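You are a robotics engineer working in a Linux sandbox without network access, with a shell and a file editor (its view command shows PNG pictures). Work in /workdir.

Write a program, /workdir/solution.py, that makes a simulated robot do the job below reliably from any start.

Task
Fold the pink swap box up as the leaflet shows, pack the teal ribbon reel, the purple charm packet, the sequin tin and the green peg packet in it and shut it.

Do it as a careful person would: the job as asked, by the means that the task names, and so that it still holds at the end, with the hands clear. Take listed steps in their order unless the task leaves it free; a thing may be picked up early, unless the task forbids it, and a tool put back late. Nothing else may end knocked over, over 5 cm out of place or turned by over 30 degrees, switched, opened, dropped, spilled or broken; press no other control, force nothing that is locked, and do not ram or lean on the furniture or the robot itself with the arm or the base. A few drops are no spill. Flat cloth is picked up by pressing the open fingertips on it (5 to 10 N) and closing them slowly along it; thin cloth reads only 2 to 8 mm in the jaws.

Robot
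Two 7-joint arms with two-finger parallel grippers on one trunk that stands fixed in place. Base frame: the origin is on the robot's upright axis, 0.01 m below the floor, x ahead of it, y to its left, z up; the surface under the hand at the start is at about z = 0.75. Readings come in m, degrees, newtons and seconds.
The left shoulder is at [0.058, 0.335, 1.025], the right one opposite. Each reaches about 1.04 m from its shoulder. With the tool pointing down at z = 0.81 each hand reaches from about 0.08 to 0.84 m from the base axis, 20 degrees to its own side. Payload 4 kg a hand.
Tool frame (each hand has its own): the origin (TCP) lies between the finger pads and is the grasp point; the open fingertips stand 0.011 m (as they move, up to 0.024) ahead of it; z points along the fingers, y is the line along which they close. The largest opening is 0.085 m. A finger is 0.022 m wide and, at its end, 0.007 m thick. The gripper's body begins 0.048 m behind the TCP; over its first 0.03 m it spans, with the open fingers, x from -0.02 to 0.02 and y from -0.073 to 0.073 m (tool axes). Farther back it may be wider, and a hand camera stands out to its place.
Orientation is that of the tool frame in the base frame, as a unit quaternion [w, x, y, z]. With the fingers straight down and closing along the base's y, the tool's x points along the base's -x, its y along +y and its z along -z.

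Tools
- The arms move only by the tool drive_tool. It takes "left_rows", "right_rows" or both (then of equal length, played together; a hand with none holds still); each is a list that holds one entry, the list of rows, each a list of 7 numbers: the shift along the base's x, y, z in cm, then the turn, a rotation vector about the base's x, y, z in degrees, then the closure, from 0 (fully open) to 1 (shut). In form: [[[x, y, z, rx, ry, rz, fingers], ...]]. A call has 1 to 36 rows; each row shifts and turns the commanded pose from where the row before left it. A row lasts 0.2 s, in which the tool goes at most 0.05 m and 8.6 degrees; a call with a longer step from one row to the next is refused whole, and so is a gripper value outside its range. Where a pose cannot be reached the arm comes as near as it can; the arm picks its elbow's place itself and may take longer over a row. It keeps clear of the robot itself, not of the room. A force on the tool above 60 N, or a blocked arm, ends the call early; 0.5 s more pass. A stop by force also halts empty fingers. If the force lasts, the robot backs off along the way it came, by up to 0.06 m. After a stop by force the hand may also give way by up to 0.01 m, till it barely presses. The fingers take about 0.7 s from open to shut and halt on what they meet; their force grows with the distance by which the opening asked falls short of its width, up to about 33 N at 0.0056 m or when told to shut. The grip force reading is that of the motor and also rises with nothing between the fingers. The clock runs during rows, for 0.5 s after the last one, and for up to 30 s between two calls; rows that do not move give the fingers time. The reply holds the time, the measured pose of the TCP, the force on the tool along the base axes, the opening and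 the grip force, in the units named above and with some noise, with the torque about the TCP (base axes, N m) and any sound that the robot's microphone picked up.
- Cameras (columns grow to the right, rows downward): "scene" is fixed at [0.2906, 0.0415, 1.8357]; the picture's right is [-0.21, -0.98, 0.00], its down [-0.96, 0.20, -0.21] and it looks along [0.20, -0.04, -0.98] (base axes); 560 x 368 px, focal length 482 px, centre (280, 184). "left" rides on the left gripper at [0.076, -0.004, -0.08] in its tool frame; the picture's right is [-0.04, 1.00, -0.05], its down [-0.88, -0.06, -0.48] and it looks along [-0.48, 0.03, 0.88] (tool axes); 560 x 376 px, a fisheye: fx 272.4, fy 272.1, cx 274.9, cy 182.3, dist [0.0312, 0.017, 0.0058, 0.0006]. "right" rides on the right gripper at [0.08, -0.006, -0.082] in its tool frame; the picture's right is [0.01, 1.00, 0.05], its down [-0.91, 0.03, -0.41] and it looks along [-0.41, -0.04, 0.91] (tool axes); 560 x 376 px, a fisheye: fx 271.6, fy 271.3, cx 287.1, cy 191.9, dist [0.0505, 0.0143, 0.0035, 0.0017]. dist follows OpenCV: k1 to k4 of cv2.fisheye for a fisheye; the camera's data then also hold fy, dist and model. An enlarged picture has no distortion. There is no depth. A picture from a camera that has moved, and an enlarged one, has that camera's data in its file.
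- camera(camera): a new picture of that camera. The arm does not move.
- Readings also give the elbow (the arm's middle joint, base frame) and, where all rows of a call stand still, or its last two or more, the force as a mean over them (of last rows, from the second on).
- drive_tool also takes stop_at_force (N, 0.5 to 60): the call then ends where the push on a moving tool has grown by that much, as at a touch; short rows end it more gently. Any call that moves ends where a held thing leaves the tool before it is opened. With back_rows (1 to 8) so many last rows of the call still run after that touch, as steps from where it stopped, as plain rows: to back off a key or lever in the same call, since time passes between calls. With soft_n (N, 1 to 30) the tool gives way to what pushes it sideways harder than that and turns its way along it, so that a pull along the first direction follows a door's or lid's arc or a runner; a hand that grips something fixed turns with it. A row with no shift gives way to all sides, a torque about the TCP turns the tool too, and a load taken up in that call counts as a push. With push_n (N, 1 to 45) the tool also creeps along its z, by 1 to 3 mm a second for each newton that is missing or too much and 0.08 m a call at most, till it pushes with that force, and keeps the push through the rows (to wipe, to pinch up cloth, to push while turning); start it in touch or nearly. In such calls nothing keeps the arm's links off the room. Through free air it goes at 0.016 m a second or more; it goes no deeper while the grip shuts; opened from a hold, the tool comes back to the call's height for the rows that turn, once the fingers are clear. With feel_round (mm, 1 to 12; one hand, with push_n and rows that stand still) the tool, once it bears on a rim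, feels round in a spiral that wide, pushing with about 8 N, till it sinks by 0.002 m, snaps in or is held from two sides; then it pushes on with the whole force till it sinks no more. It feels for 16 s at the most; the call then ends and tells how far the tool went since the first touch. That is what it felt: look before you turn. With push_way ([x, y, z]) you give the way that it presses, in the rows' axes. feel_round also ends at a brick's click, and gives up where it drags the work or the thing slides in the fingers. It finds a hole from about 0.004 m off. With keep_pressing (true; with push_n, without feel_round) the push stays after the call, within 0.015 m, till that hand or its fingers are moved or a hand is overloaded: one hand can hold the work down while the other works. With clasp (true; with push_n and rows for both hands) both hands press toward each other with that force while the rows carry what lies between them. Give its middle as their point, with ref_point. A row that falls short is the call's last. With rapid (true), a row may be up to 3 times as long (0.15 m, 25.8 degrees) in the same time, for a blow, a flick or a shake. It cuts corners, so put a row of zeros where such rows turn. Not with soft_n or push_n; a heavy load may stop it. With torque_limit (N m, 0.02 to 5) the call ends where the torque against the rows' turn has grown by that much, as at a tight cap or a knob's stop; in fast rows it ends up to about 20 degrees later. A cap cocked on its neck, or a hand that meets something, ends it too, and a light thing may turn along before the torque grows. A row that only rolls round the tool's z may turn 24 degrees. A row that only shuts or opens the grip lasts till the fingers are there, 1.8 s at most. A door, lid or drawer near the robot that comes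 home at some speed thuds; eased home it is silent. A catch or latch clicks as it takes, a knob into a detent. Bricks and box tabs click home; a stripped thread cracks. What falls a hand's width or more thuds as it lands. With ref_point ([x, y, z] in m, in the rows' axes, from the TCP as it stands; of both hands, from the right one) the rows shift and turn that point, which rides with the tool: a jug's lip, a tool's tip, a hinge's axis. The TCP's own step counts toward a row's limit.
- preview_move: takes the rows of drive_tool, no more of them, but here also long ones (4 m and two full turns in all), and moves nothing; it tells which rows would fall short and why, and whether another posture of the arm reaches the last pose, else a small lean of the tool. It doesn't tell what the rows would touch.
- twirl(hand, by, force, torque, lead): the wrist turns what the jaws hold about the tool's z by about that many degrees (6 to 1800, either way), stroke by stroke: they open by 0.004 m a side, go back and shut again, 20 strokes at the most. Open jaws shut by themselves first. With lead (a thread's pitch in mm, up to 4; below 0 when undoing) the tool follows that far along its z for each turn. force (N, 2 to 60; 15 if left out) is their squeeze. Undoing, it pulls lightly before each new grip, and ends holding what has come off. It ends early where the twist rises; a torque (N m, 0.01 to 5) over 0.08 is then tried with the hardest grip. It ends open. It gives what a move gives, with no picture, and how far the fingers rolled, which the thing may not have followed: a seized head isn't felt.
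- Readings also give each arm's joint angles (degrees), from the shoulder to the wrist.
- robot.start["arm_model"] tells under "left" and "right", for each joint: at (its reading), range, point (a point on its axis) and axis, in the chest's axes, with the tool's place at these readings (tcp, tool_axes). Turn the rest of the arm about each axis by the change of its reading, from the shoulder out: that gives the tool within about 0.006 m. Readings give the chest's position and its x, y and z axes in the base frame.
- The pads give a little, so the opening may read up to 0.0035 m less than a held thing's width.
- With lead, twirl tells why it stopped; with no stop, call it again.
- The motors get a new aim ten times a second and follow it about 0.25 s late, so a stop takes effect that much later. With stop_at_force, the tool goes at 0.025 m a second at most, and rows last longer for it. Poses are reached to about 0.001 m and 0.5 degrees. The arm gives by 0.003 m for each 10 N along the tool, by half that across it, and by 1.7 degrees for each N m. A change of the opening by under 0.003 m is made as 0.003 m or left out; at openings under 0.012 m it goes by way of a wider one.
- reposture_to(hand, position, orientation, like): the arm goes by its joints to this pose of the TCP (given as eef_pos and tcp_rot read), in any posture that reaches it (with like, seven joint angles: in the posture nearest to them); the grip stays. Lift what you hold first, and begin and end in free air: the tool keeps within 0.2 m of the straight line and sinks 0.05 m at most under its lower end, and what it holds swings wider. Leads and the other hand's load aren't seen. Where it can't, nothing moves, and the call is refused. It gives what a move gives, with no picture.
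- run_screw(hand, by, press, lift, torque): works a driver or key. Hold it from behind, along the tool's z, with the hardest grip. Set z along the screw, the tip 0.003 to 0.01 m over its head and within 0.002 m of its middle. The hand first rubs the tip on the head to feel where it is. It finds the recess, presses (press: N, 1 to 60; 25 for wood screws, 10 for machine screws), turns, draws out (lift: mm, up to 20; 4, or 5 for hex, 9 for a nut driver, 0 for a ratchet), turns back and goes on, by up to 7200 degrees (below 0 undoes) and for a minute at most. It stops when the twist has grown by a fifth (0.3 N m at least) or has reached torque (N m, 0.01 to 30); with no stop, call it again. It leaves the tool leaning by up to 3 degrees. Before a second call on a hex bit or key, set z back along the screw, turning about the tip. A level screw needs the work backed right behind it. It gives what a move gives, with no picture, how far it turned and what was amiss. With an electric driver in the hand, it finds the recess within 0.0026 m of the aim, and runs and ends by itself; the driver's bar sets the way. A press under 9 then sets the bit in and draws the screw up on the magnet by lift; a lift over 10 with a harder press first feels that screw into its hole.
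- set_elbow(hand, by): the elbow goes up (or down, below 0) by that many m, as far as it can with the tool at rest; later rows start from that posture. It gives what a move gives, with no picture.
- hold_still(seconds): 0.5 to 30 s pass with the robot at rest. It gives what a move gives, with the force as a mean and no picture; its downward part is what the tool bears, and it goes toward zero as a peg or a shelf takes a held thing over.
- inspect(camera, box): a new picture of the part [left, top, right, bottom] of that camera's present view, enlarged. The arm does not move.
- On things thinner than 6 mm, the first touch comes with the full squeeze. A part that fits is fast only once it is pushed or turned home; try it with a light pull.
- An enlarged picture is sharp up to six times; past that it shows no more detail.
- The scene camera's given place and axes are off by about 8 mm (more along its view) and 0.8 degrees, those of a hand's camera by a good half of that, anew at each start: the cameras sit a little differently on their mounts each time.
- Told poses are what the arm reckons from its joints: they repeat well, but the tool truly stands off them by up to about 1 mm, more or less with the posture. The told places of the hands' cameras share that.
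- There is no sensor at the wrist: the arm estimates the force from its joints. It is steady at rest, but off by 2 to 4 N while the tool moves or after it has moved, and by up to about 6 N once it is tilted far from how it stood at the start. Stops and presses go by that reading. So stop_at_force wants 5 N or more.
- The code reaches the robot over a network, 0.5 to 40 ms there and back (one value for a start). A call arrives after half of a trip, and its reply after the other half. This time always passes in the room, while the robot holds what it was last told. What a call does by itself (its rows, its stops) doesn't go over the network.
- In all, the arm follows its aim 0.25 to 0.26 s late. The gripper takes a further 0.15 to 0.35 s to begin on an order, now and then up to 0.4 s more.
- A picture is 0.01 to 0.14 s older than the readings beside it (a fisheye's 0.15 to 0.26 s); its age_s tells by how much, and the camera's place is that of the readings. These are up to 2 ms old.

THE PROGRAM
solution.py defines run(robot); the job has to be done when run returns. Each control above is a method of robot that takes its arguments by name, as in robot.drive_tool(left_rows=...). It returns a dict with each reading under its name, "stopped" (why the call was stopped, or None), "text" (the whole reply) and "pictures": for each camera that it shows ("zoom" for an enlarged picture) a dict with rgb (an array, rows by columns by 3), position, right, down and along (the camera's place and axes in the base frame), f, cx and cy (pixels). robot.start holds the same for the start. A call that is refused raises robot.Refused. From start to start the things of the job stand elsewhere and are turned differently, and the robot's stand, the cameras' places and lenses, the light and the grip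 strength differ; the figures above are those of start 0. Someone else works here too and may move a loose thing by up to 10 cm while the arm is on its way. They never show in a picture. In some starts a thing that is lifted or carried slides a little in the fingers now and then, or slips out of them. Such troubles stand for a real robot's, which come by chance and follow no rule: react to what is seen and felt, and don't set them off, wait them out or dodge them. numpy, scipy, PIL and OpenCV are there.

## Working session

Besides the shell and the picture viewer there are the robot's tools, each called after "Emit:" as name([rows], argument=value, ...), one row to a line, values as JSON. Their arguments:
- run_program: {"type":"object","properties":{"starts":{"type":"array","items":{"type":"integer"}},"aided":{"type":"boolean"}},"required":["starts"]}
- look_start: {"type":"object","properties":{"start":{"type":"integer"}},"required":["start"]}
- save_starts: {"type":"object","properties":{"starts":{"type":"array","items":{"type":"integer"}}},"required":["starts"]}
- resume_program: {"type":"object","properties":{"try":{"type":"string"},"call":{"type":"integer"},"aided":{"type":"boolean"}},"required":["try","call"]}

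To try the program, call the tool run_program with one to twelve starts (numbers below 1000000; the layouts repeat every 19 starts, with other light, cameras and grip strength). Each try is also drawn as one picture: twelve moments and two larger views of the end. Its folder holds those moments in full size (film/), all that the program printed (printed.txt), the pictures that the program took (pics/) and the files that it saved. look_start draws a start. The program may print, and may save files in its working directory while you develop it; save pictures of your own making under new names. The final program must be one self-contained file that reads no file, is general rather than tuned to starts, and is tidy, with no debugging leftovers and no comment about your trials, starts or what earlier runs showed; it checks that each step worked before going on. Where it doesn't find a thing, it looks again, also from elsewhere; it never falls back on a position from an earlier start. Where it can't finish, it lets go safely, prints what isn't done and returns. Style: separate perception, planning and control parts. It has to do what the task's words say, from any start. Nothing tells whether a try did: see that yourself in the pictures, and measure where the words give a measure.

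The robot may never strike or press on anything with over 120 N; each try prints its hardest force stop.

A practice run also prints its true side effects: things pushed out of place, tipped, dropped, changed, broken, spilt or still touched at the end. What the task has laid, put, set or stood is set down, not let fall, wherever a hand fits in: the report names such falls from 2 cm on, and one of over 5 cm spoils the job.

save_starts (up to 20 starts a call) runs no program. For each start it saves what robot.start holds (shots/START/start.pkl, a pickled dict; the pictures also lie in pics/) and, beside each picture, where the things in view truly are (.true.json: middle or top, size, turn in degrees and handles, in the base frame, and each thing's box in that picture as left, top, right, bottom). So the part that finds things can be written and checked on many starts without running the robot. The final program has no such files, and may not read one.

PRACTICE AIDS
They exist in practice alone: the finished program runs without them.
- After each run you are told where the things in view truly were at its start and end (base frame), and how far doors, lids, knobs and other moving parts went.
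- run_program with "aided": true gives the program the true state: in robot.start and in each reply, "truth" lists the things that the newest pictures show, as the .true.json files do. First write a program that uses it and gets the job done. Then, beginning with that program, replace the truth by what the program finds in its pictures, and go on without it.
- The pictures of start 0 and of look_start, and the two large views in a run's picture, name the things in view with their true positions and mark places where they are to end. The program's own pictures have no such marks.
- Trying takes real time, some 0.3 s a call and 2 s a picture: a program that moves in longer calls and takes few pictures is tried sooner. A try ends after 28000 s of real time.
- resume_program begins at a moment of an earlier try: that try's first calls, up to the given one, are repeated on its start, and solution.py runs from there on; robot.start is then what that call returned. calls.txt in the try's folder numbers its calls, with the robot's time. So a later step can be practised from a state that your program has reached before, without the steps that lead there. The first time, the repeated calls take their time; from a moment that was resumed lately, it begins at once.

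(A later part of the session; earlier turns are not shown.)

```bash
cd /workdir && wc -l src/*.py && ls dev
```

```text
  204 src/10_model.py
  267 src/20_box_vision.py
  102 src/30_table_vision.py
  162 src/40_plan.py
  109 src/50_control.py
  258 src/60_skills.py
  351 src/70_job.py
 1453 total
b.py
build.py
cal46.pkl
cam.py
debug.py
e1.py
e10.py
e11.py
e12.py
e13.py
e14.py
e15.py
e16.py
e17.py
e18.py
e19.py
e2.py
e20.py
e21.py
e22.py
e23.py
e24.py
e25.py
e26.py
e27.py
e3.py
e4.py
e5.py
e6.py
e7.py
e8.py
e9.py
e9_front_ok.py
ed.py
geo.py
last.sh
lib0.py
lib1.py
lib2.py
lifts.py
log.sh
mont.py
off.py
reg.py
show.py
smoke.py
sol_055.py
src_055
sum.sh
t1.py
t2.py
t3.py
t4.py
t5.py
t6.py
x1.py
x2.py
x3.py
```

```bash
cd /workdir && cat src/70_job.py
```

```text
# ======================================================================================
# The job
# ======================================================================================

class Job(Worker):
    """The steps, in the leaflet's order."""

    def survey(self):
        for views in self.overviews():
            self.box, self.mounts, fit = calibrate(views, find_blank(views, ROUGH_TABLE_Z), 10)
            if fit < 0.25:
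                continue
            middle, close_views = self.frame.point((-70, 0, 0)), []
            for hand, sign in OUTWARD.items():
                for height, camera in ((220, 0), (160, -95 * sign)):
                    place = np.minimum(middle, (520, np.inf, np.inf)) + (-40, 70 * sign, height)
                    self.travel(hand, BASE.pose(place, 10, 180, camera))
                    close_views.append(self.view(hand))
                if hand == HANDS[-1]:
                    error = self.feel_surface(hand, middle) - CARD - middle[2]
                self.rest(hand)
            self.box, self.mounts, fit = calibrate(views + close_views, Box(self.frame.moved(dz=error)), 0.01)
            if fit > 0.35:
                break
        else:
            raise Failure('the flat box was not found')
        self.standards = {view.camera: card_colour(view, self.box) for view in views}
        self.table = Table(views, self.box)
        self.work = work_frame(self.table, self.frame, 540)
        self.search(list(KINDS), [views])

    def make_room(self):
        zone = work_zone(self.frame, self.work)
        for _ in range(10):
            item = min(self.items.values(), key=lambda item: zone_distance(zone, item.place))
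            if zone_distance(zone, item.place) > 45:
                return
            grasp = self.pick(item.name)
            self.put_down(item.name, grasp.hand, self.parking_poses(item.name, grasp))
            self.rest(grasp.hand)
        raise Failure('items stay in the way')

    def raise_side(self, sign, end):
        edge = EDGE_NAME[sign]
        self.pin(-end, -15 * end, aside=15 * (self.frame.origin[0] > 590))
        self.lift_edge(end, side_hinge(sign, 0))
        self.fold_up(end, side_hinge(sign, 25 * end), {NEAR: 159, FAR: 164}[sign], {
            edge + ' side': (10, 100), edge + ' front ear': (-40, 0), edge + ' back ear': (-40, 0)})

    def raise_near_side(self):
        self.raise_side(NEAR, BACK)
        self.unpin(FRONT)
        self.rest(self.hand_at(FRONT))

    def slide_to_work_place(self):
        """Draws the box into place by its near side."""
        arms, hand = self.arms, self.hand_at(BACK)
        for _ in range(3):
            self.look(BACK, -60)
            if (np.linalg.norm(self.work.origin - self.frame.origin) < 18
                    and abs(wrap(self.work.yaw - self.frame.yaw)) < 5):
                return self.rest(hand)
            place = self.frame.local(self.box.point('near side', (0, 105)))
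            frames = slide_frames(self.frame, self.work)
            way = [frame.pose(place, camera=0) for frame in frames]
            self.travel(hand, Pose(way[0].tip + 35 * UP, way[0].attitude, 40))
            if arms.shift(hand, -35 * UP, 5, stop_at_force=12):
                arms.set_gap(hand, 0)
                if self.pinches_card(hand):
                    arms.follow(hand, way, 15, 1)
                    reached = np.argmin([np.linalg.norm(pose.tip - arms.aim[hand].tip) for pose in way])
                    self.box = Box(frames[reached], self.box.angles)
                arms.set_gap(hand, 40)
        raise Failure('the blank could not be drawn into place')

    def raise_far_side(self):
        self.raise_side(FAR, FRONT)

    def fold_ears(self):
        for end, word, sweep, least in ((FRONT, 'front', 154, 68), (BACK, 'back', 158, 68)):
            if end == BACK:
                self.unpin(BACK)
                self.rest()
                self.pin(FRONT, 20)
            ears = {f'{edge} {word} ear': sign for sign, edge in EDGE_NAME.items()}
            for _ in range(3):
                for name, sign in ears.items():
                    if self.box.angles[name] < least:
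                        self.fold_ear(end, sign, sweep)
                angles = self.look(end, 150 * end, {**SIDES_UP, **dict.fromkeys(ears, (-40, 110))})
                if all(angles[name] >= least for name in ears):
                    break
            else:
                raise Failure(f'the {word} ears do not stay in')
        self.unpin(FRONT)
        self.rest()

    def raise_front_wall(self):
        hand = self.hand_at(FRONT)
        self.pin(BACK, -25, 30)
        for sign in EDGE_NAME:       # square the sides, or the ears' corners stand above the wall
            self.travel(hand, self.frame.pose((45, 120 * sign, 36)))
            self.trace(hand, Frame.pose, [[(45, v * sign, 36)] for v in (89, 105)], 6)
        for _ in range(3):
            self.lift_edge(FRONT, FRONT_END, 46)
            up = [(np.interp(angle, (3, 50), (86, 72)), angle) for angle in range(5, 96, 5)]
            self.travel(hand, scoop_pose(self.frame, 118, 6))
            self.trace(hand, scoop_pose, [(107, 1.8), (86.5, 2.2)], 5)
            self.trace(hand, scoop_pose, up, 8, still=5)
            self.trace(hand, scoop_pose, [(72, 80), (72, 65), (72, 50), (110, 35)], 12)
            if self.look(FRONT, 170, {'front': (0, 90), 'inner': (0, 70)})['front'] > 25:
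                return
        raise Failure('the front wall did not come up')

    def fold_wall_top(self):
        """Pushes the front wall upright and presses its top flat on the ears."""
        hand = self.hand_at(FRONT)
        self.travel(hand, tuck_pose(self.frame, 200, 48, 15))
        self.trace(hand, tuck_pose, [(152, 44, 15), (127, 58, 15)], 5)
        for attempt in range(7):
            self.trace(hand, tuck_pose, [
                (107, 63, 15), (93, 62, 10), (90, 57), (87, 53), (92, 55), (92, 35 - attempt)], 5)
            if self.tip(hand)[2] < WALL + 4.2 + 0.3 * attempt:
                return
            self.trace(hand, tuck_pose, [(92, 60)], 5)
        raise Failure('the wall top does not lie flat')

    def tuck_inner_wall(self):
        """Strokes from the wall top down the inner wall, then pushes its foot till the tabs click."""
        arms, hand = self.arms, self.hand_at(FRONT)
        self.trace(hand, tuck_pose, [(82, 40)], 4)
        arms.wait(8)
        self.trace(hand, tuck_pose, [(76, 46), (71, 42), (68, 33, -2), (66, 22, -4), (67, 12, -6)], 4)
        for reach in (97, 101, 105, 109):
            self.trace(hand, tuck_pose, [(69, 6, -6), (reach, 10, -6)], 4, still=2)
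            for z in (-2, 14, -2):
                if arms.clicks < 2:
                    self.trace(hand, tuck_pose, [(reach, z, -6)], 4, still=1)
            foot = self.tip(hand)[0] + FINGER
            if arms.clicks >= 2 or foot > reach - 1:
                break
        self.trace(hand, tuck_pose, [(foot - 12, 7, -6), (foot - 14, 62), (foot + 12, 62)], 8)
        self.trace(hand, tuck_pose, [(foot + 12, 41)], 4, still=2)
        self.trace(hand, tuck_pose, [(foot + 12, 70)], 8)

    def lock_inner_wall(self):
        arms, hand, holder = self.arms, self.hand_at(FRONT), self.hand_at(BACK)
        arms.shift(holder, np.clip((arms.force(holder)[2] - 34) / 1.6, -7, 0) * UP, 4)
        arms.clicks = 0
        for clicks in (2, 2, 1, 1):
            self.tuck_inner_wall()
            self.box = self.box.folded(dict.fromkeys([*branch('front'), 'near front ear', 'far front ear'], 90))
            if self.look(FRONT, 150, {**SIDES_UP, 'front': (10, 100)})['front'] < 80:
                arms.clicks = 0
            if arms.clicks >= clicks:
                self.unpin(BACK)
                return self.rest()
            self.travel(hand, tuck_pose(self.frame, 190, 22, 15))
            self.trace(hand, tuck_pose, [(140, 22, 15), (122, 34, 15), (106, 44, 15), (96, 51), (80, 51)], 5)
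        raise Failure('the inner wall is not locked')

    def pinches_card(self, hand):
        return self.arms.measured(hand).gap > 1.5

    def swing_lid(self, bend, depth, seconds, back_to):
        """Pinches the flap, swings back wall and lid upright under a light pull, and lowers them.

        Returns whether they got upright.
        """
        arms, hand = self.arms, self.hand_at(BACK)
        arms.set_gap(hand, 0)
        if not self.pinches_card(hand):
            return False
        self.trace(hand, flap_pose, [(0, bend, depth, 7)], 4, still=2)
        pull = 4 + self.frame.local(flap_pose(self.frame, 0, bend, depth).tip)[0] - self.tip(hand)[0]
        way = [(swing, np.interp(swing, (30, 90), (bend, 20)), depth) for swing in range(0, 94, 3)]
        self.trace(hand, flap_pose, [(*row, pull) for row in way], 12)
        if not self.pinches_card(hand):
            return False
        arms.wait(seconds)
        self.trace(hand, flap_pose, [(*row, pull - 2) for row in way[::-1] if row[0] >= back_to], 12)
        return True

    def let_flap_go(self):
        arms, hand = self.arms, self.hand_at(BACK)
        arms.set_gap(hand, 30)
        arms.shift(hand, -45 * arms.aim[hand].attitude[:, 2], 15)
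        self.travel(hand, self.frame.pose((-340, 0, 100), -52), 240)
        self.unpin(FRONT)

    def lay_lid_down(self):
        self.pin(FRONT, LID_PIN, 33, check=False)
        self.box = self.box.folded({'back': 0, 'lid': 0})

    def raise_back_wall(self):
        hand = self.hand_at(BACK)
        self.pin(FRONT, LID_PIN, 33)
        for _ in range(3):
            self.lift_edge(BACK, BACK_END)
            self.unpin(FRONT)
            self.pin(FRONT, -30, 30)
            self.travel(hand, jaw_pose(self.frame, -352, 14, -42, 36, BACK))
            self.trace(hand, jaw_pose, [(u, 5, -42, 36, BACK) for u in (-344, -324)], 5)
            if self.swing_lid(48, 20, 1, 0):
                return
            self.let_flap_go()
            self.lay_lid_down()
            self.look(BACK, -350, {'flap': (0, 60)})
        raise Failure('the back wall did not come up')

    def fold_flap(self):
        arms, hand = self.arms, self.hand_at(BACK)
        self.unpin(FRONT)
        self.lay_lid_down()
        arms.set_gap(hand, 30)
        arms.shift(hand, -40 * arms.aim[hand].attitude[:, 2], 12)
        self.look(BACK, -350, {'flap': (10, 100)})
        for sweep in (115, 120, 125):
            self.travel(hand, BACK_END.pose(self.frame, 8, 20))
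            self.trace(hand, BACK_END.pose, [(-10, a) for a in np.linspace(25, sweep, 10)], 8, still=5)
            self.trace(hand, BACK_END.pose, [(-10, 95), (-10, 75), (-5, 50), (8, 30)], 12)
            if self.look(BACK, -350, {'flap': (10, 100)})['flap'] > 42:
                return
        raise Failure('the flap does not stay up')

    def fold_wings(self):
        for sign, edge in EDGE_NAME.items():
            self.lift_edge(BACK, wing_hinge(sign, LID_PIN - 4))
            self.fold_up(BACK, wing_hinge(sign, -235), 163, {edge + ' wing': (10, 100)})
        self.unpin(FRONT)
        self.rest()

    def is_inside(self, name):
        return np.all(abs(self.frame.local(self.items[name].place)[:2]) < 62)

    def packing_poses(self, name, grasp):
        """The item's place in the box; should that be blocked, the same after a new look."""
        if grasp.lean == GRIP_LEAN and (KINDS[name].round or grasp.width == self.items[name].width):
            idle = FRONT if grasp.hand == self.hand_at(BACK) else BACK
            for _ in range(2):
                yield self.frame.pose((*SLOTS[name], CARD + GRIP_HEIGHT), GRIP_LEAN, 90)
                self.arms.shift(grasp.hand, 30 * UP, 12)
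                self.look(idle, 220 * idle)
                self.rest(self.hand_at(idle))
        yield from self.parking_poses(name, grasp)

    def pack(self):
        self.work = work_frame(self.table, self.frame, 600)
        self.slide_to_work_place()
        for name in SLOTS:
            for _ in range(5):
                self.look(FRONT, 60)
                self.rest(self.hand_at(FRONT))
                grasp = self.pick(name)
                placed = self.put_down(name, grasp.hand, self.packing_poses(name, grasp))
                self.sight(grasp._replace(bearing=0), self.items[name])
                self.rest(grasp.hand)
                if placed and self.is_inside(name):
                    break
            else:
                raise Failure(f'the {name} is not in the box')

    def stand_lid_up(self):
        hand = self.hand_at(BACK)
        for _ in range(3):
            self.pin(FRONT, -30, 30)
            bend = self.look(BACK, -300, {'back': (0, 20), 'lid': (-10, 20), 'flap': (30, 110)})['flap']
            self.travel(hand, flap_pose(self.frame, 0, bend, 70, gap=40), 90)
            self.arms.follow(hand, [flap_pose(self.frame, 0, bend, 14, gap=40)], 10)
            self.swing_lid(bend, 14, 10, 48)
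            self.let_flap_go()
            self.box = self.box.folded({'back': 35, 'lid': 5})
            angles = self.look(FRONT, 60, {'back': (0, 70), 'lid': (-5, 50)})
            if angles['back'] + angles['lid'] > 22:
                return
            self.lay_lid_down()
            self.unpin(FRONT)
        raise Failure('the lid does not stand')

    def roll_lid_over(self):
        """One hand pushes the back wall upright and rolls the lid over; the other backs the box."""
        front, back = self.hand_at(FRONT), self.hand_at(BACK)
        self.travel(back, self.frame.pose((-340, 0, 100), -52))
        self.travel(front, self.frame.pose((104, 0, 36), 45))
        self.stroke(front, [(92, 34)], 45, 5)
        self.stroke(back, [(-330, 20), (-145, 12)], -52, 15)
        self.stroke(back, [(-128, 15), (-118, 24), (-106, 31), (-95, 33), (-87, 33)], -52, 6)
        self.trace(back, palm_pose, [[-30], [-15], [0], [10], [20]], 6)
        self.stroke(front, [(135, 36)], 45, 15)
        self.trace(back, palm_pose, [[30], [38]], 6)
        self.box = self.box.folded({'back': 90, 'lid': 74, 'flap': 42, 'near back ear': 90, 'far back ear': 90})

    def tuck_flap(self):
        """Pushes the flap's end in behind the front wall while the lid comes down."""
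        arms, front, back = self.arms, self.hand_at(FRONT), self.hand_at(BACK)
        self.stroke(front, [(170, 80)], 60, 15, still=2)
        seen, _ = track_box([self.view(front)], self.box, {'lid': (70, 78), 'flap': (10, 70)})
        z = np.clip(seen.frame.local(seen.point('flap', (FLAP_U - FLAP, 0)))[2] - 3, 70, 90)
        self.stroke(front, [(135, z), (115, z)], 70, 15)
        self.stroke(front, [(100, z), (88, z - 4), (76, 63)], 70, 5)
        arms.move([{back: palm_pose(self.frame, lean), front: self.frame.pose((u, 0, 61), 70)}
                   for lean, u in ((42, 77), (45, 82))], 6)
        self.stroke(front, [(110, 64), (140, 64)], 70, 10)

    def shut_lid(self):
        front, back = self.hand_at(FRONT), self.hand_at(BACK)
        for _ in range(3):
            self.roll_lid_over()
            self.tuck_flap()
            self.stroke(front, [(120, 105), (66, 105)], 60, 15)
            self.stroke(front, [(66, 50)], 60, 5, still=3)
            self.arms.shift(back, self.frame.axes @ (-30, 0, 30))
            self.stroke(back, [(-260, 110)], 0, 35)
            self.stroke(front, [(66, 75), (160, 110)], 60, 10)
            self.rest()
            self.box = self.box.folded({'lid': 90, 'flap': 90})
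            angles = self.look(FRONT, 170, {'lid': (0, 94), 'flap': (0, 100)})
            if angles['lid'] > 85 and angles['flap'] > 40:
                return self.rest(front)
        raise Failure('the lid does not stay shut')


STEPS = (
    ('find the things', Job.survey),
    ('make room', Job.make_room),
    ('fold the near side up', Job.raise_near_side),
    ('draw the blank into reach', Job.slide_to_work_place),
    ('fold the far side up', Job.raise_far_side),
    ('fold the ears in', Job.fold_ears),
    ('fold the front wall up', Job.raise_front_wall),
    ('fold the wall top over', Job.fold_wall_top),
    ('lock the inner wall', Job.lock_inner_wall),
    ('fold the back wall up', Job.raise_back_wall),
    ('fold the flap in', Job.fold_flap),
    ('fold the wings in', Job.fold_wings),
    ('pack the box', Job.pack),
    ('stand the lid up', Job.stand_lid_up),
    ('shut the lid', Job.shut_lid),
)


def run(robot):
    job = Job(robot)
    for index, (_, step) in enumerate(STEPS):
        try:
            step(job)
        except (Failure, robot.Refused) as reason:
            print(f'Stopped: {reason}. Not done: ' + '; '.join(name for name, _ in STEPS[index:]))
            job.let_go()
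            return
```

```bash
cd /workdir && cat src/60_skills.py src/50_control.py
```

```text
class Worker:
    """What the robot knows of the scene, and the skills that the steps are made of."""

    def __init__(self, robot):
        self.arms = Arms(robot)
        self.box = self.table = self.work = None
        self.mounts, self.standards, self.items = {}, {}, {}

    @property
    def frame(self):
        return self.box.frame

    def hand_at(self, end):
        """The hand on the side of the box's FRONT or BACK."""
        return HANDS[end * self.frame.side < 0]

    def others(self, name):
        return [item for item in self.items.values() if item.name != name]

    def travel(self, hand, pose, height=70):
        return self.arms.travel(hand, pose, self.frame.origin[2] + height)

    def tip(self, hand):
        return self.frame.local(self.arms.measured(hand).tip)

    def trace(self, hand, make_pose, rows, step, **options):
        """Moves the hand through the poses that `make_pose` gives for the box's frame and each row."""
        return self.arms.follow(hand, [make_pose(self.frame, *row) for row in rows], step, **options)

    def stroke(self, hand, points, lean, step, **options):
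        """Moves the shut hand through (u, z) points in the box's middle plane."""
        poses = [self.frame.pose((u, 0, z), lean) for u, z in points]
        return self.arms.follow(hand, poses, step, **options)

    def rest(self, *hands):
        for hand in hands or HANDS:
            home = BASE.pose((440, 370 * OUTWARD[hand], self.frame.origin[2] + 230), camera=0)
            self.travel(hand, home, 230)
            self.arms.reposture(hand, home, [0, 15, 0, 95, 0, 70, 0])

    # ---- looking

    def view(self, hand):
        picture = self.arms.robot.camera(camera=hand)['pictures'][hand]
        return View(hand, picture, self.mounts.get(hand))

    def overviews(self):
        """Pairs of pictures of the whole table, each pair from other places."""
        arms = self.arms
        for x, y in ((420, 300), (500, 200), (360, 420)):
            goals = {hand: BASE.pose((x, y * OUTWARD[hand], 1150), 30, 180, 0) for hand in HANDS}
            arms.move([{hand: aim.at_level(1150) for hand, aim in arms.aim.items()},
                       {hand: Pose(goals[hand].tip, aim.attitude, 0) for hand, aim in arms.aim.items()}])
            for hand in HANDS:
                arms.reposture(hand, goals[hand], [0, 0, 0, 80, 0, 70, 0])
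            yield [self.view(hand) for hand in HANDS]

    def look(self, end, u, ranges=None):
        """The hand at that end looks from above `u` and measures the box's place and angles."""
        hand = self.hand_at(end)
        for further, height in ((0, 150), (40, 220), (90, 180)):
            vantage = self.frame.pose((u + end * further, 15, height), 25, 90 - 45 * end)
            self.travel(hand, vantage, 115)
            box, fit = track_box([self.view(hand)], self.box, ranges or {})
            if fit > 0.3:
                self.box = box
                return box.angles
        raise Failure('the box cannot be made out')

    def note_items(self, views, names, grid):
        """Looks for these items on the grid and returns the names of those not found."""
        found = {name: find_item(views, self.standards, name, grid) for name in names}
        self.items.update({name: item for name, item in found.items() if item})
        return [name for name in names if not found[name]]

    def search(self, names, first_views=()):
        """Looks for these items all over the table."""
        grid = Grid((580, 0, self.frame.origin[2]), 350, 720, 2.5)
        for views in itertools.chain(first_views, self.overviews()):
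            names = self.note_items(views, names, grid)
            if not names:
                return
        raise Failure('not found: ' + ', '.join(names))

    # ---- working the card

    def feel_surface(self, hand, place):
        """The height of what lies under that place."""
        arms = self.arms
        self.travel(hand, BASE.pose(place + 25 * UP, camera=0))
        for _ in range(4):
            arms.shift(hand, -35 * UP, 4, stop_at_force=7)
            arms.shift(hand, -4 * UP, still=2)
            if arms.measured(hand).tip[2] - arms.aim[hand].tip[2] > 2:
                return arms.measured(hand).tip[2]
        raise Failure('the table was not felt')

    def pin(self, end, u, lean=38, aside=0, check=True):
        """The hand at that end holds the card down at `u`, leaning out of the other's way."""
        arms, hand = self.arms, self.hand_at(end)
        towards = 90 - end * (90 - aside)
        for _ in range(3):
            high, low, pressed = (self.frame.pose((u, 0, z), lean, towards) for z in (60, 14, -12))
            self.travel(hand, high)
            landed = arms.follow(hand, [low], 5, stop_at_force=12) and arms.follow(hand, [pressed], 4, 2)
            if landed:               # give way sideways, so that the card does not creep
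                arms.shift(hand, arms.force(hand) * (0.55, 0.55, 0), still=2)
                if not check:
                    return
            self.look(-end, u - 165 * end)
            if landed and np.linalg.norm(self.tip(hand) - (u, 0, 7)) < 15:
                return
            self.unpin(end)
        raise Failure('the card could not be held down')

    def unpin(self, end):
        hand = self.hand_at(end)
        self.arms.shift(hand, 28 * UP, 7)
        self.arms.shift(hand, 55 * UP, 20)

    def lift_edge(self, end, hinge, sweep=60):
        """Presses on the edge of a flat panel and lifts it by friction, till a finger fits under.

        The card gives way with the hand that holds it, so the stroke is moved after it.
        """
        arms, hand = self.arms, self.hand_at(end)
        sag = hinge.outward[1]       # an arm bends down as it pushes away from the robot
        for press in (19, 21, 23, 25):
            self.travel(hand, hinge.pose(self.frame, 8, 0, 8))
            self.trace(hand, hinge.pose, [(8, 0, -3.5), (0, 0, -3.5), (-press, 0, 3 * sag - 2.5)], 3, still=1)
            moved = hinge.moved_in(1.5 * np.clip(1 - hinge.clearance(self.tip(hand)), 0, 10))
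            arc = [(-press, angle, 5 * sag + 3) for angle in np.linspace(0, sweep, 16)]
            self.trace(hand, moved.pose, [(-press, 0, 5 * sag - 2.5), *arc], 4)
            lifted = np.linalg.norm(arms.measured(hand).tip - arms.aim[hand].tip) > 7
            self.trace(hand, hinge.pose, [(0, sweep - 4), (9, sweep - 14), (15, 28)], 6)
            self.box = self.box.folded({hinge.name: 26 * lifted})
            self.look(end, hinge.u + end * (140 if hinge.bearing % 180 else 60),
                      {hinge.name: (20 * lifted, 60)})
            if lifted or hinge.edge_height(self.box) > 18:
                return
        raise Failure(f'the {hinge.name} did not come up')

    def fold_up(self, end, hinge, sweep, ranges):
        """Sweeps a lifted panel far over and holds it there, so that it springs back to upright."""
        hand = self.hand_at(end)
        for _ in range(3):
            self.travel(hand, hinge.pose(self.frame, 5, 0, 1))
            self.trace(hand, hinge.pose, [(-8, 0), *[(-11, a) for a in np.linspace(10, sweep, 17)]], 7)
            self.arms.wait(10)
            self.trace(hand, hinge.pose, [(-11, a) for a in np.linspace(sweep, 50, 7)], 12)
            angle = self.look(end, hinge.u + end * 120, ranges)[hinge.name]
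            if angle > 83:
                return
            sweep = min(sweep + 92 - angle, 174)
        if angle < 76:
            raise Failure(f'the {hinge.name} does not stay up')

    def fold_ear(self, end, sign, sweep):
        arms, hand = self.arms, self.hand_at(end)
        self.travel(hand, ear_pose(self.frame, end, sign, -35, 30))
        arms.follow(hand, [ear_pose(self.frame, end, sign, a) for a in np.linspace(-35, sweep, 19)], 8, 5)
        arms.follow(hand, [ear_pose(self.frame, end, sign, a) for a in np.linspace(sweep, 55, 8)], 12)

    # ---- handling the items

    def holds(self, hand):
        return self.arms.measured(hand).gap > max(self.arms.aim[hand].gap + 0.5, 15)

    def squeeze(self, hand, width):
        """Shuts the jaws little by little, no further than it takes to hold the item."""
        for gap in np.arange(width - 3, width - 16, -3.5):
            self.arms.set_gap(hand, gap)
            if self.holds(hand) and self.arms.grip_force(hand) > 12:
                return True
        return False

    def sight(self, grasp, item):
        """Finds the item anew: from just above it, from further off, or anywhere on the table."""
        grid = Grid(item.place, 160, 160, 1.5)
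        for back, height in ((0, 60), (90, 150)):
            place = item.place - back * np.array([*cos_sin(grasp.bearing), 0])
            self.travel(grasp.hand, grasp_pose(grasp, place, height, Arms.OPEN))
            if not self.note_items([self.view(grasp.hand)], [item.name], grid):
                return
        self.search([item.name])
        self.rest()

    def pick(self, name):
        """Takes hold of the item and returns the grasp."""
        arms = self.arms
        for _ in range(6):
            expected = self.items[name]
            approach = plan_grasp(expected, self.others(name), self.box)
            self.sight(approach, expected)
            item = self.items[name]
            grasp = plan_grasp(item, self.others(name), self.box)
            if grasp.hand != approach.hand:
                self.rest(approach.hand)
            if np.linalg.norm(item.place - expected.place) > 15:
                continue
            above, around = (grasp_pose(grasp, item.place, z, min(grasp.width + 22, Arms.OPEN))
                             for z in (28, GRIP_HEIGHT))
            self.travel(grasp.hand, above, 60)
            if arms.follow(grasp.hand, [around], 5, stop_at_force=10) and self.squeeze(grasp.hand, grasp.width):
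                return grasp
            arms.set_gap(grasp.hand, above.gap)
            arms.follow(grasp.hand, [above], 10)
        raise Failure(f'the {name} could not be picked up')

    def carry(self, name, hand, pose):
        """Takes the held item to that pose, gently.  False if it slipped out or met something."""
        arms = self.arms
        pose = pose._replace(gap=arms.aim[hand].gap)
        level = self.frame.origin[2] + (66 if len(self.box.standing_points()) else 40)
        arrived = False
        if (arms.follow(hand, [arms.aim[hand].at_level(level)], 12) and self.holds(hand)
                and arms.follow(hand, [pose.at_level(level)], 30, 1) and self.holds(hand)):
            arms.follow(hand, [pose.at_level(pose.tip[2] - 1.5)], 5, stop_at_force=8)
            arrived = self.holds(hand) and arms.measured(hand).tip[2] < pose.tip[2] + 10
        self.items[name] = self.items[name]._replace(
            place=arms.measured(hand).at_level(self.frame.origin[2]).tip,
            yaw=np.degrees(np.arctan2(*arms.aim[hand].attitude[1::-1, 0])))
        return arrived

    def release(self, hand):
        arms = self.arms
        arms.set_gap(hand, arms.measured(hand).gap + 8)
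        arms.shift(hand, 55 * UP, 12)

    def put_down(self, name, hand, poses):
        """Sets the held item down at the first of these poses that is free.  False if it slipped."""
        for pose in poses:
            arrived = self.carry(name, hand, pose)
            if arrived or not self.holds(hand):
                self.release(hand)
                return arrived
        raise Failure(f'there is no room for the {name}')

    def parking_poses(self, name, grasp):
        """Poses that leave the item out of the way, turned so that it is easy to take again."""
        zone, taken = work_zone(self.frame, self.work), [item.place for item in self.others(name)]
        lengthwise = not KINDS[name].round and grasp.width == self.items[name].length
        turned = grasp._replace(bearing=45 * OUTWARD[grasp.hand] * lengthwise)
        for _ in range(3):
            taken.append(parking_spot(self.table, zone, grasp.hand, taken))
            yield grasp_pose(turned, taken[-1], GRIP_HEIGHT, 0)

    def let_go(self):
        """Sets down what is held and takes both hands away."""
        arms = self.arms
        for hand in HANDS:
            if self.holds(hand):
                arms.follow(hand, [arms.aim[hand].at_level(self.frame.origin[2])], 5, stop_at_force=8)
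            arms.set_gap(hand, arms.measured(hand).gap + 10)
            arms.shift(hand, -40 * arms.aim[hand].attitude[:, 2], 10)
        if self.box:
            self.rest()

# ======================================================================================
# Control
# ======================================================================================

class Failure(Exception):
    """A step could not be done."""


class Arms:
    """Moves the hands by poses of their fingertips and keeps track of what was commanded."""

    TIP = 24.0                       # of the shut fingers, ahead of the TCP
    OPEN = 85.0

    def __init__(self, robot):
        self.robot, self.reading, self.clicks = robot, robot.start, 0
        self.aim = {hand: self.measured(hand) for hand in HANDS}

    def measured(self, hand):
        attitude = Rotation.from_quat(np.roll(self.reading[hand + '_tcp_rot'], -1)).as_matrix()
        tip = 1000 * np.array(self.reading[hand + '_eef_pos']) + self.TIP * attitude[:, 2]
        return Pose(tip, attitude, 1000 * self.reading[hand + '_finger_gap'])

    def force(self, hand):
        return np.array(self.reading.get(hand + '_mean force', self.reading[hand + '_contact_force']))

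    def grip_force(self, hand):
        return self.reading[hand + '_grasp_force']

    def adopt(self, hand):
        """Takes the measured pose as the commanded one."""
        self.aim[hand] = self.measured(hand)._replace(gap=self.aim[hand].gap)

    def rows(self, hands, goals, step):
        """Rows that take these hands to their goals together."""
        changes = {}
        for hand in hands:
            start, goal = self.aim[hand], goals.get(hand, self.aim[hand])
            angles = np.degrees(Rotation.from_matrix(goal.attitude @ start.attitude.T).as_rotvec())
            changes[hand], self.aim[hand] = (start, goal.tip - start.tip, angles), goal
        count = int(np.ceil(max(max(np.linalg.norm(shift) / step, np.linalg.norm(angles) / 8, 1)
                                for _, shift, angles in changes.values())))
        rows = {}
        for hand, (start, shift, angles) in changes.items():
            track = [t * shift - self.TIP * turn(t * angles) @ start.attitude[:, 2]
                     for t in np.linspace(0, 1, count + 1)]
            closure = float(np.clip(1 - self.aim[hand].gap / self.OPEN, 0, 1))
            rows[hand] = [[*map(float, move / 10), *map(float, angles / count), closure]
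                          for move in np.diff(track, axis=0)]
        return rows

    def move(self, way, step=35, still=0, **options):
        """Goes through a list of {hand: pose}, by `step` mm a row.  False if it fell short."""
        hands = [hand for hand in HANDS if any(hand in goals for goals in way)]
        legs = [self.rows(hands, goals, step) for goals in [*way, *[{}] * still]]
        rows = {hand: [row for leg in legs for row in leg[hand]] for hand in hands}
        for first in range(0, len(rows[hands[0]]), 36):
            self.reading = self.robot.drive_tool(
                **{hand + '_rows': [rows[hand][first:first + 36]] for hand in hands}, **options)
            self.clicks += sum(line.count('click') for line in self.reading['text'].splitlines()
                               if 'heard' in line)
            if self.reading['stopped'] or 'out of reach' in self.reading['text']:
                for hand in HANDS if self.reading['stopped'] else hands:
                    self.adopt(hand)
                return False
        return True

    def follow(self, hand, poses, step=35, still=0, **options):
        return self.move([{hand: pose} for pose in poses], step, still, **options)

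    def shift(self, hand, offset, step=35, still=0, **options):
        aim = self.aim[hand]
        return self.follow(hand, [aim._replace(tip=aim.tip + offset)], step, still, **options)

    def set_gap(self, hand, gap):
        self.follow(hand, [self.aim[hand]._replace(gap=gap)], still=3)

    def settle(self, hand, pose):
        """In free air: makes up for whatever the hand is short of this pose."""
        for _ in range(3):
            tip, attitude, _ = self.measured(hand)
            if np.linalg.norm(tip - pose.tip) < 2.0 and np.linalg.norm(attitude - pose.attitude) < 0.04:
                return True
            if np.linalg.norm(self.force(hand)) < 12:
                self.adopt(hand)
                self.follow(hand, [pose], 15, still=1)
        return False

    def travel(self, hand, pose, level):
        """Up to that level, across, and down to a pose in free air."""
        start, over = (p.at_level(max(level, p.tip[2])) for p in (self.aim[hand], pose))
        self.follow(hand, [start, over], still=1)
        return self.settle(hand, over) and (level <= pose.tip[2] or self.follow(hand, [pose], 12))

    def reposture(self, hand, pose, joints):
        """Goes to the pose, if it can with the elbow back in its best place."""
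        try:
            self.reading = self.robot.reposture_to(
                hand=hand, position=((pose.tip - self.TIP * pose.attitude[:, 2]) / 1000).tolist(),
                orientation=np.roll(Rotation.from_matrix(pose.attitude).as_quat(), 1).tolist(),
                like=joints)
            self.adopt(hand)
        except self.robot.Refused:
            self.follow(hand, [pose])

    def wait(self, seconds):
        self.reading = self.robot.hold_still(seconds=seconds)
```

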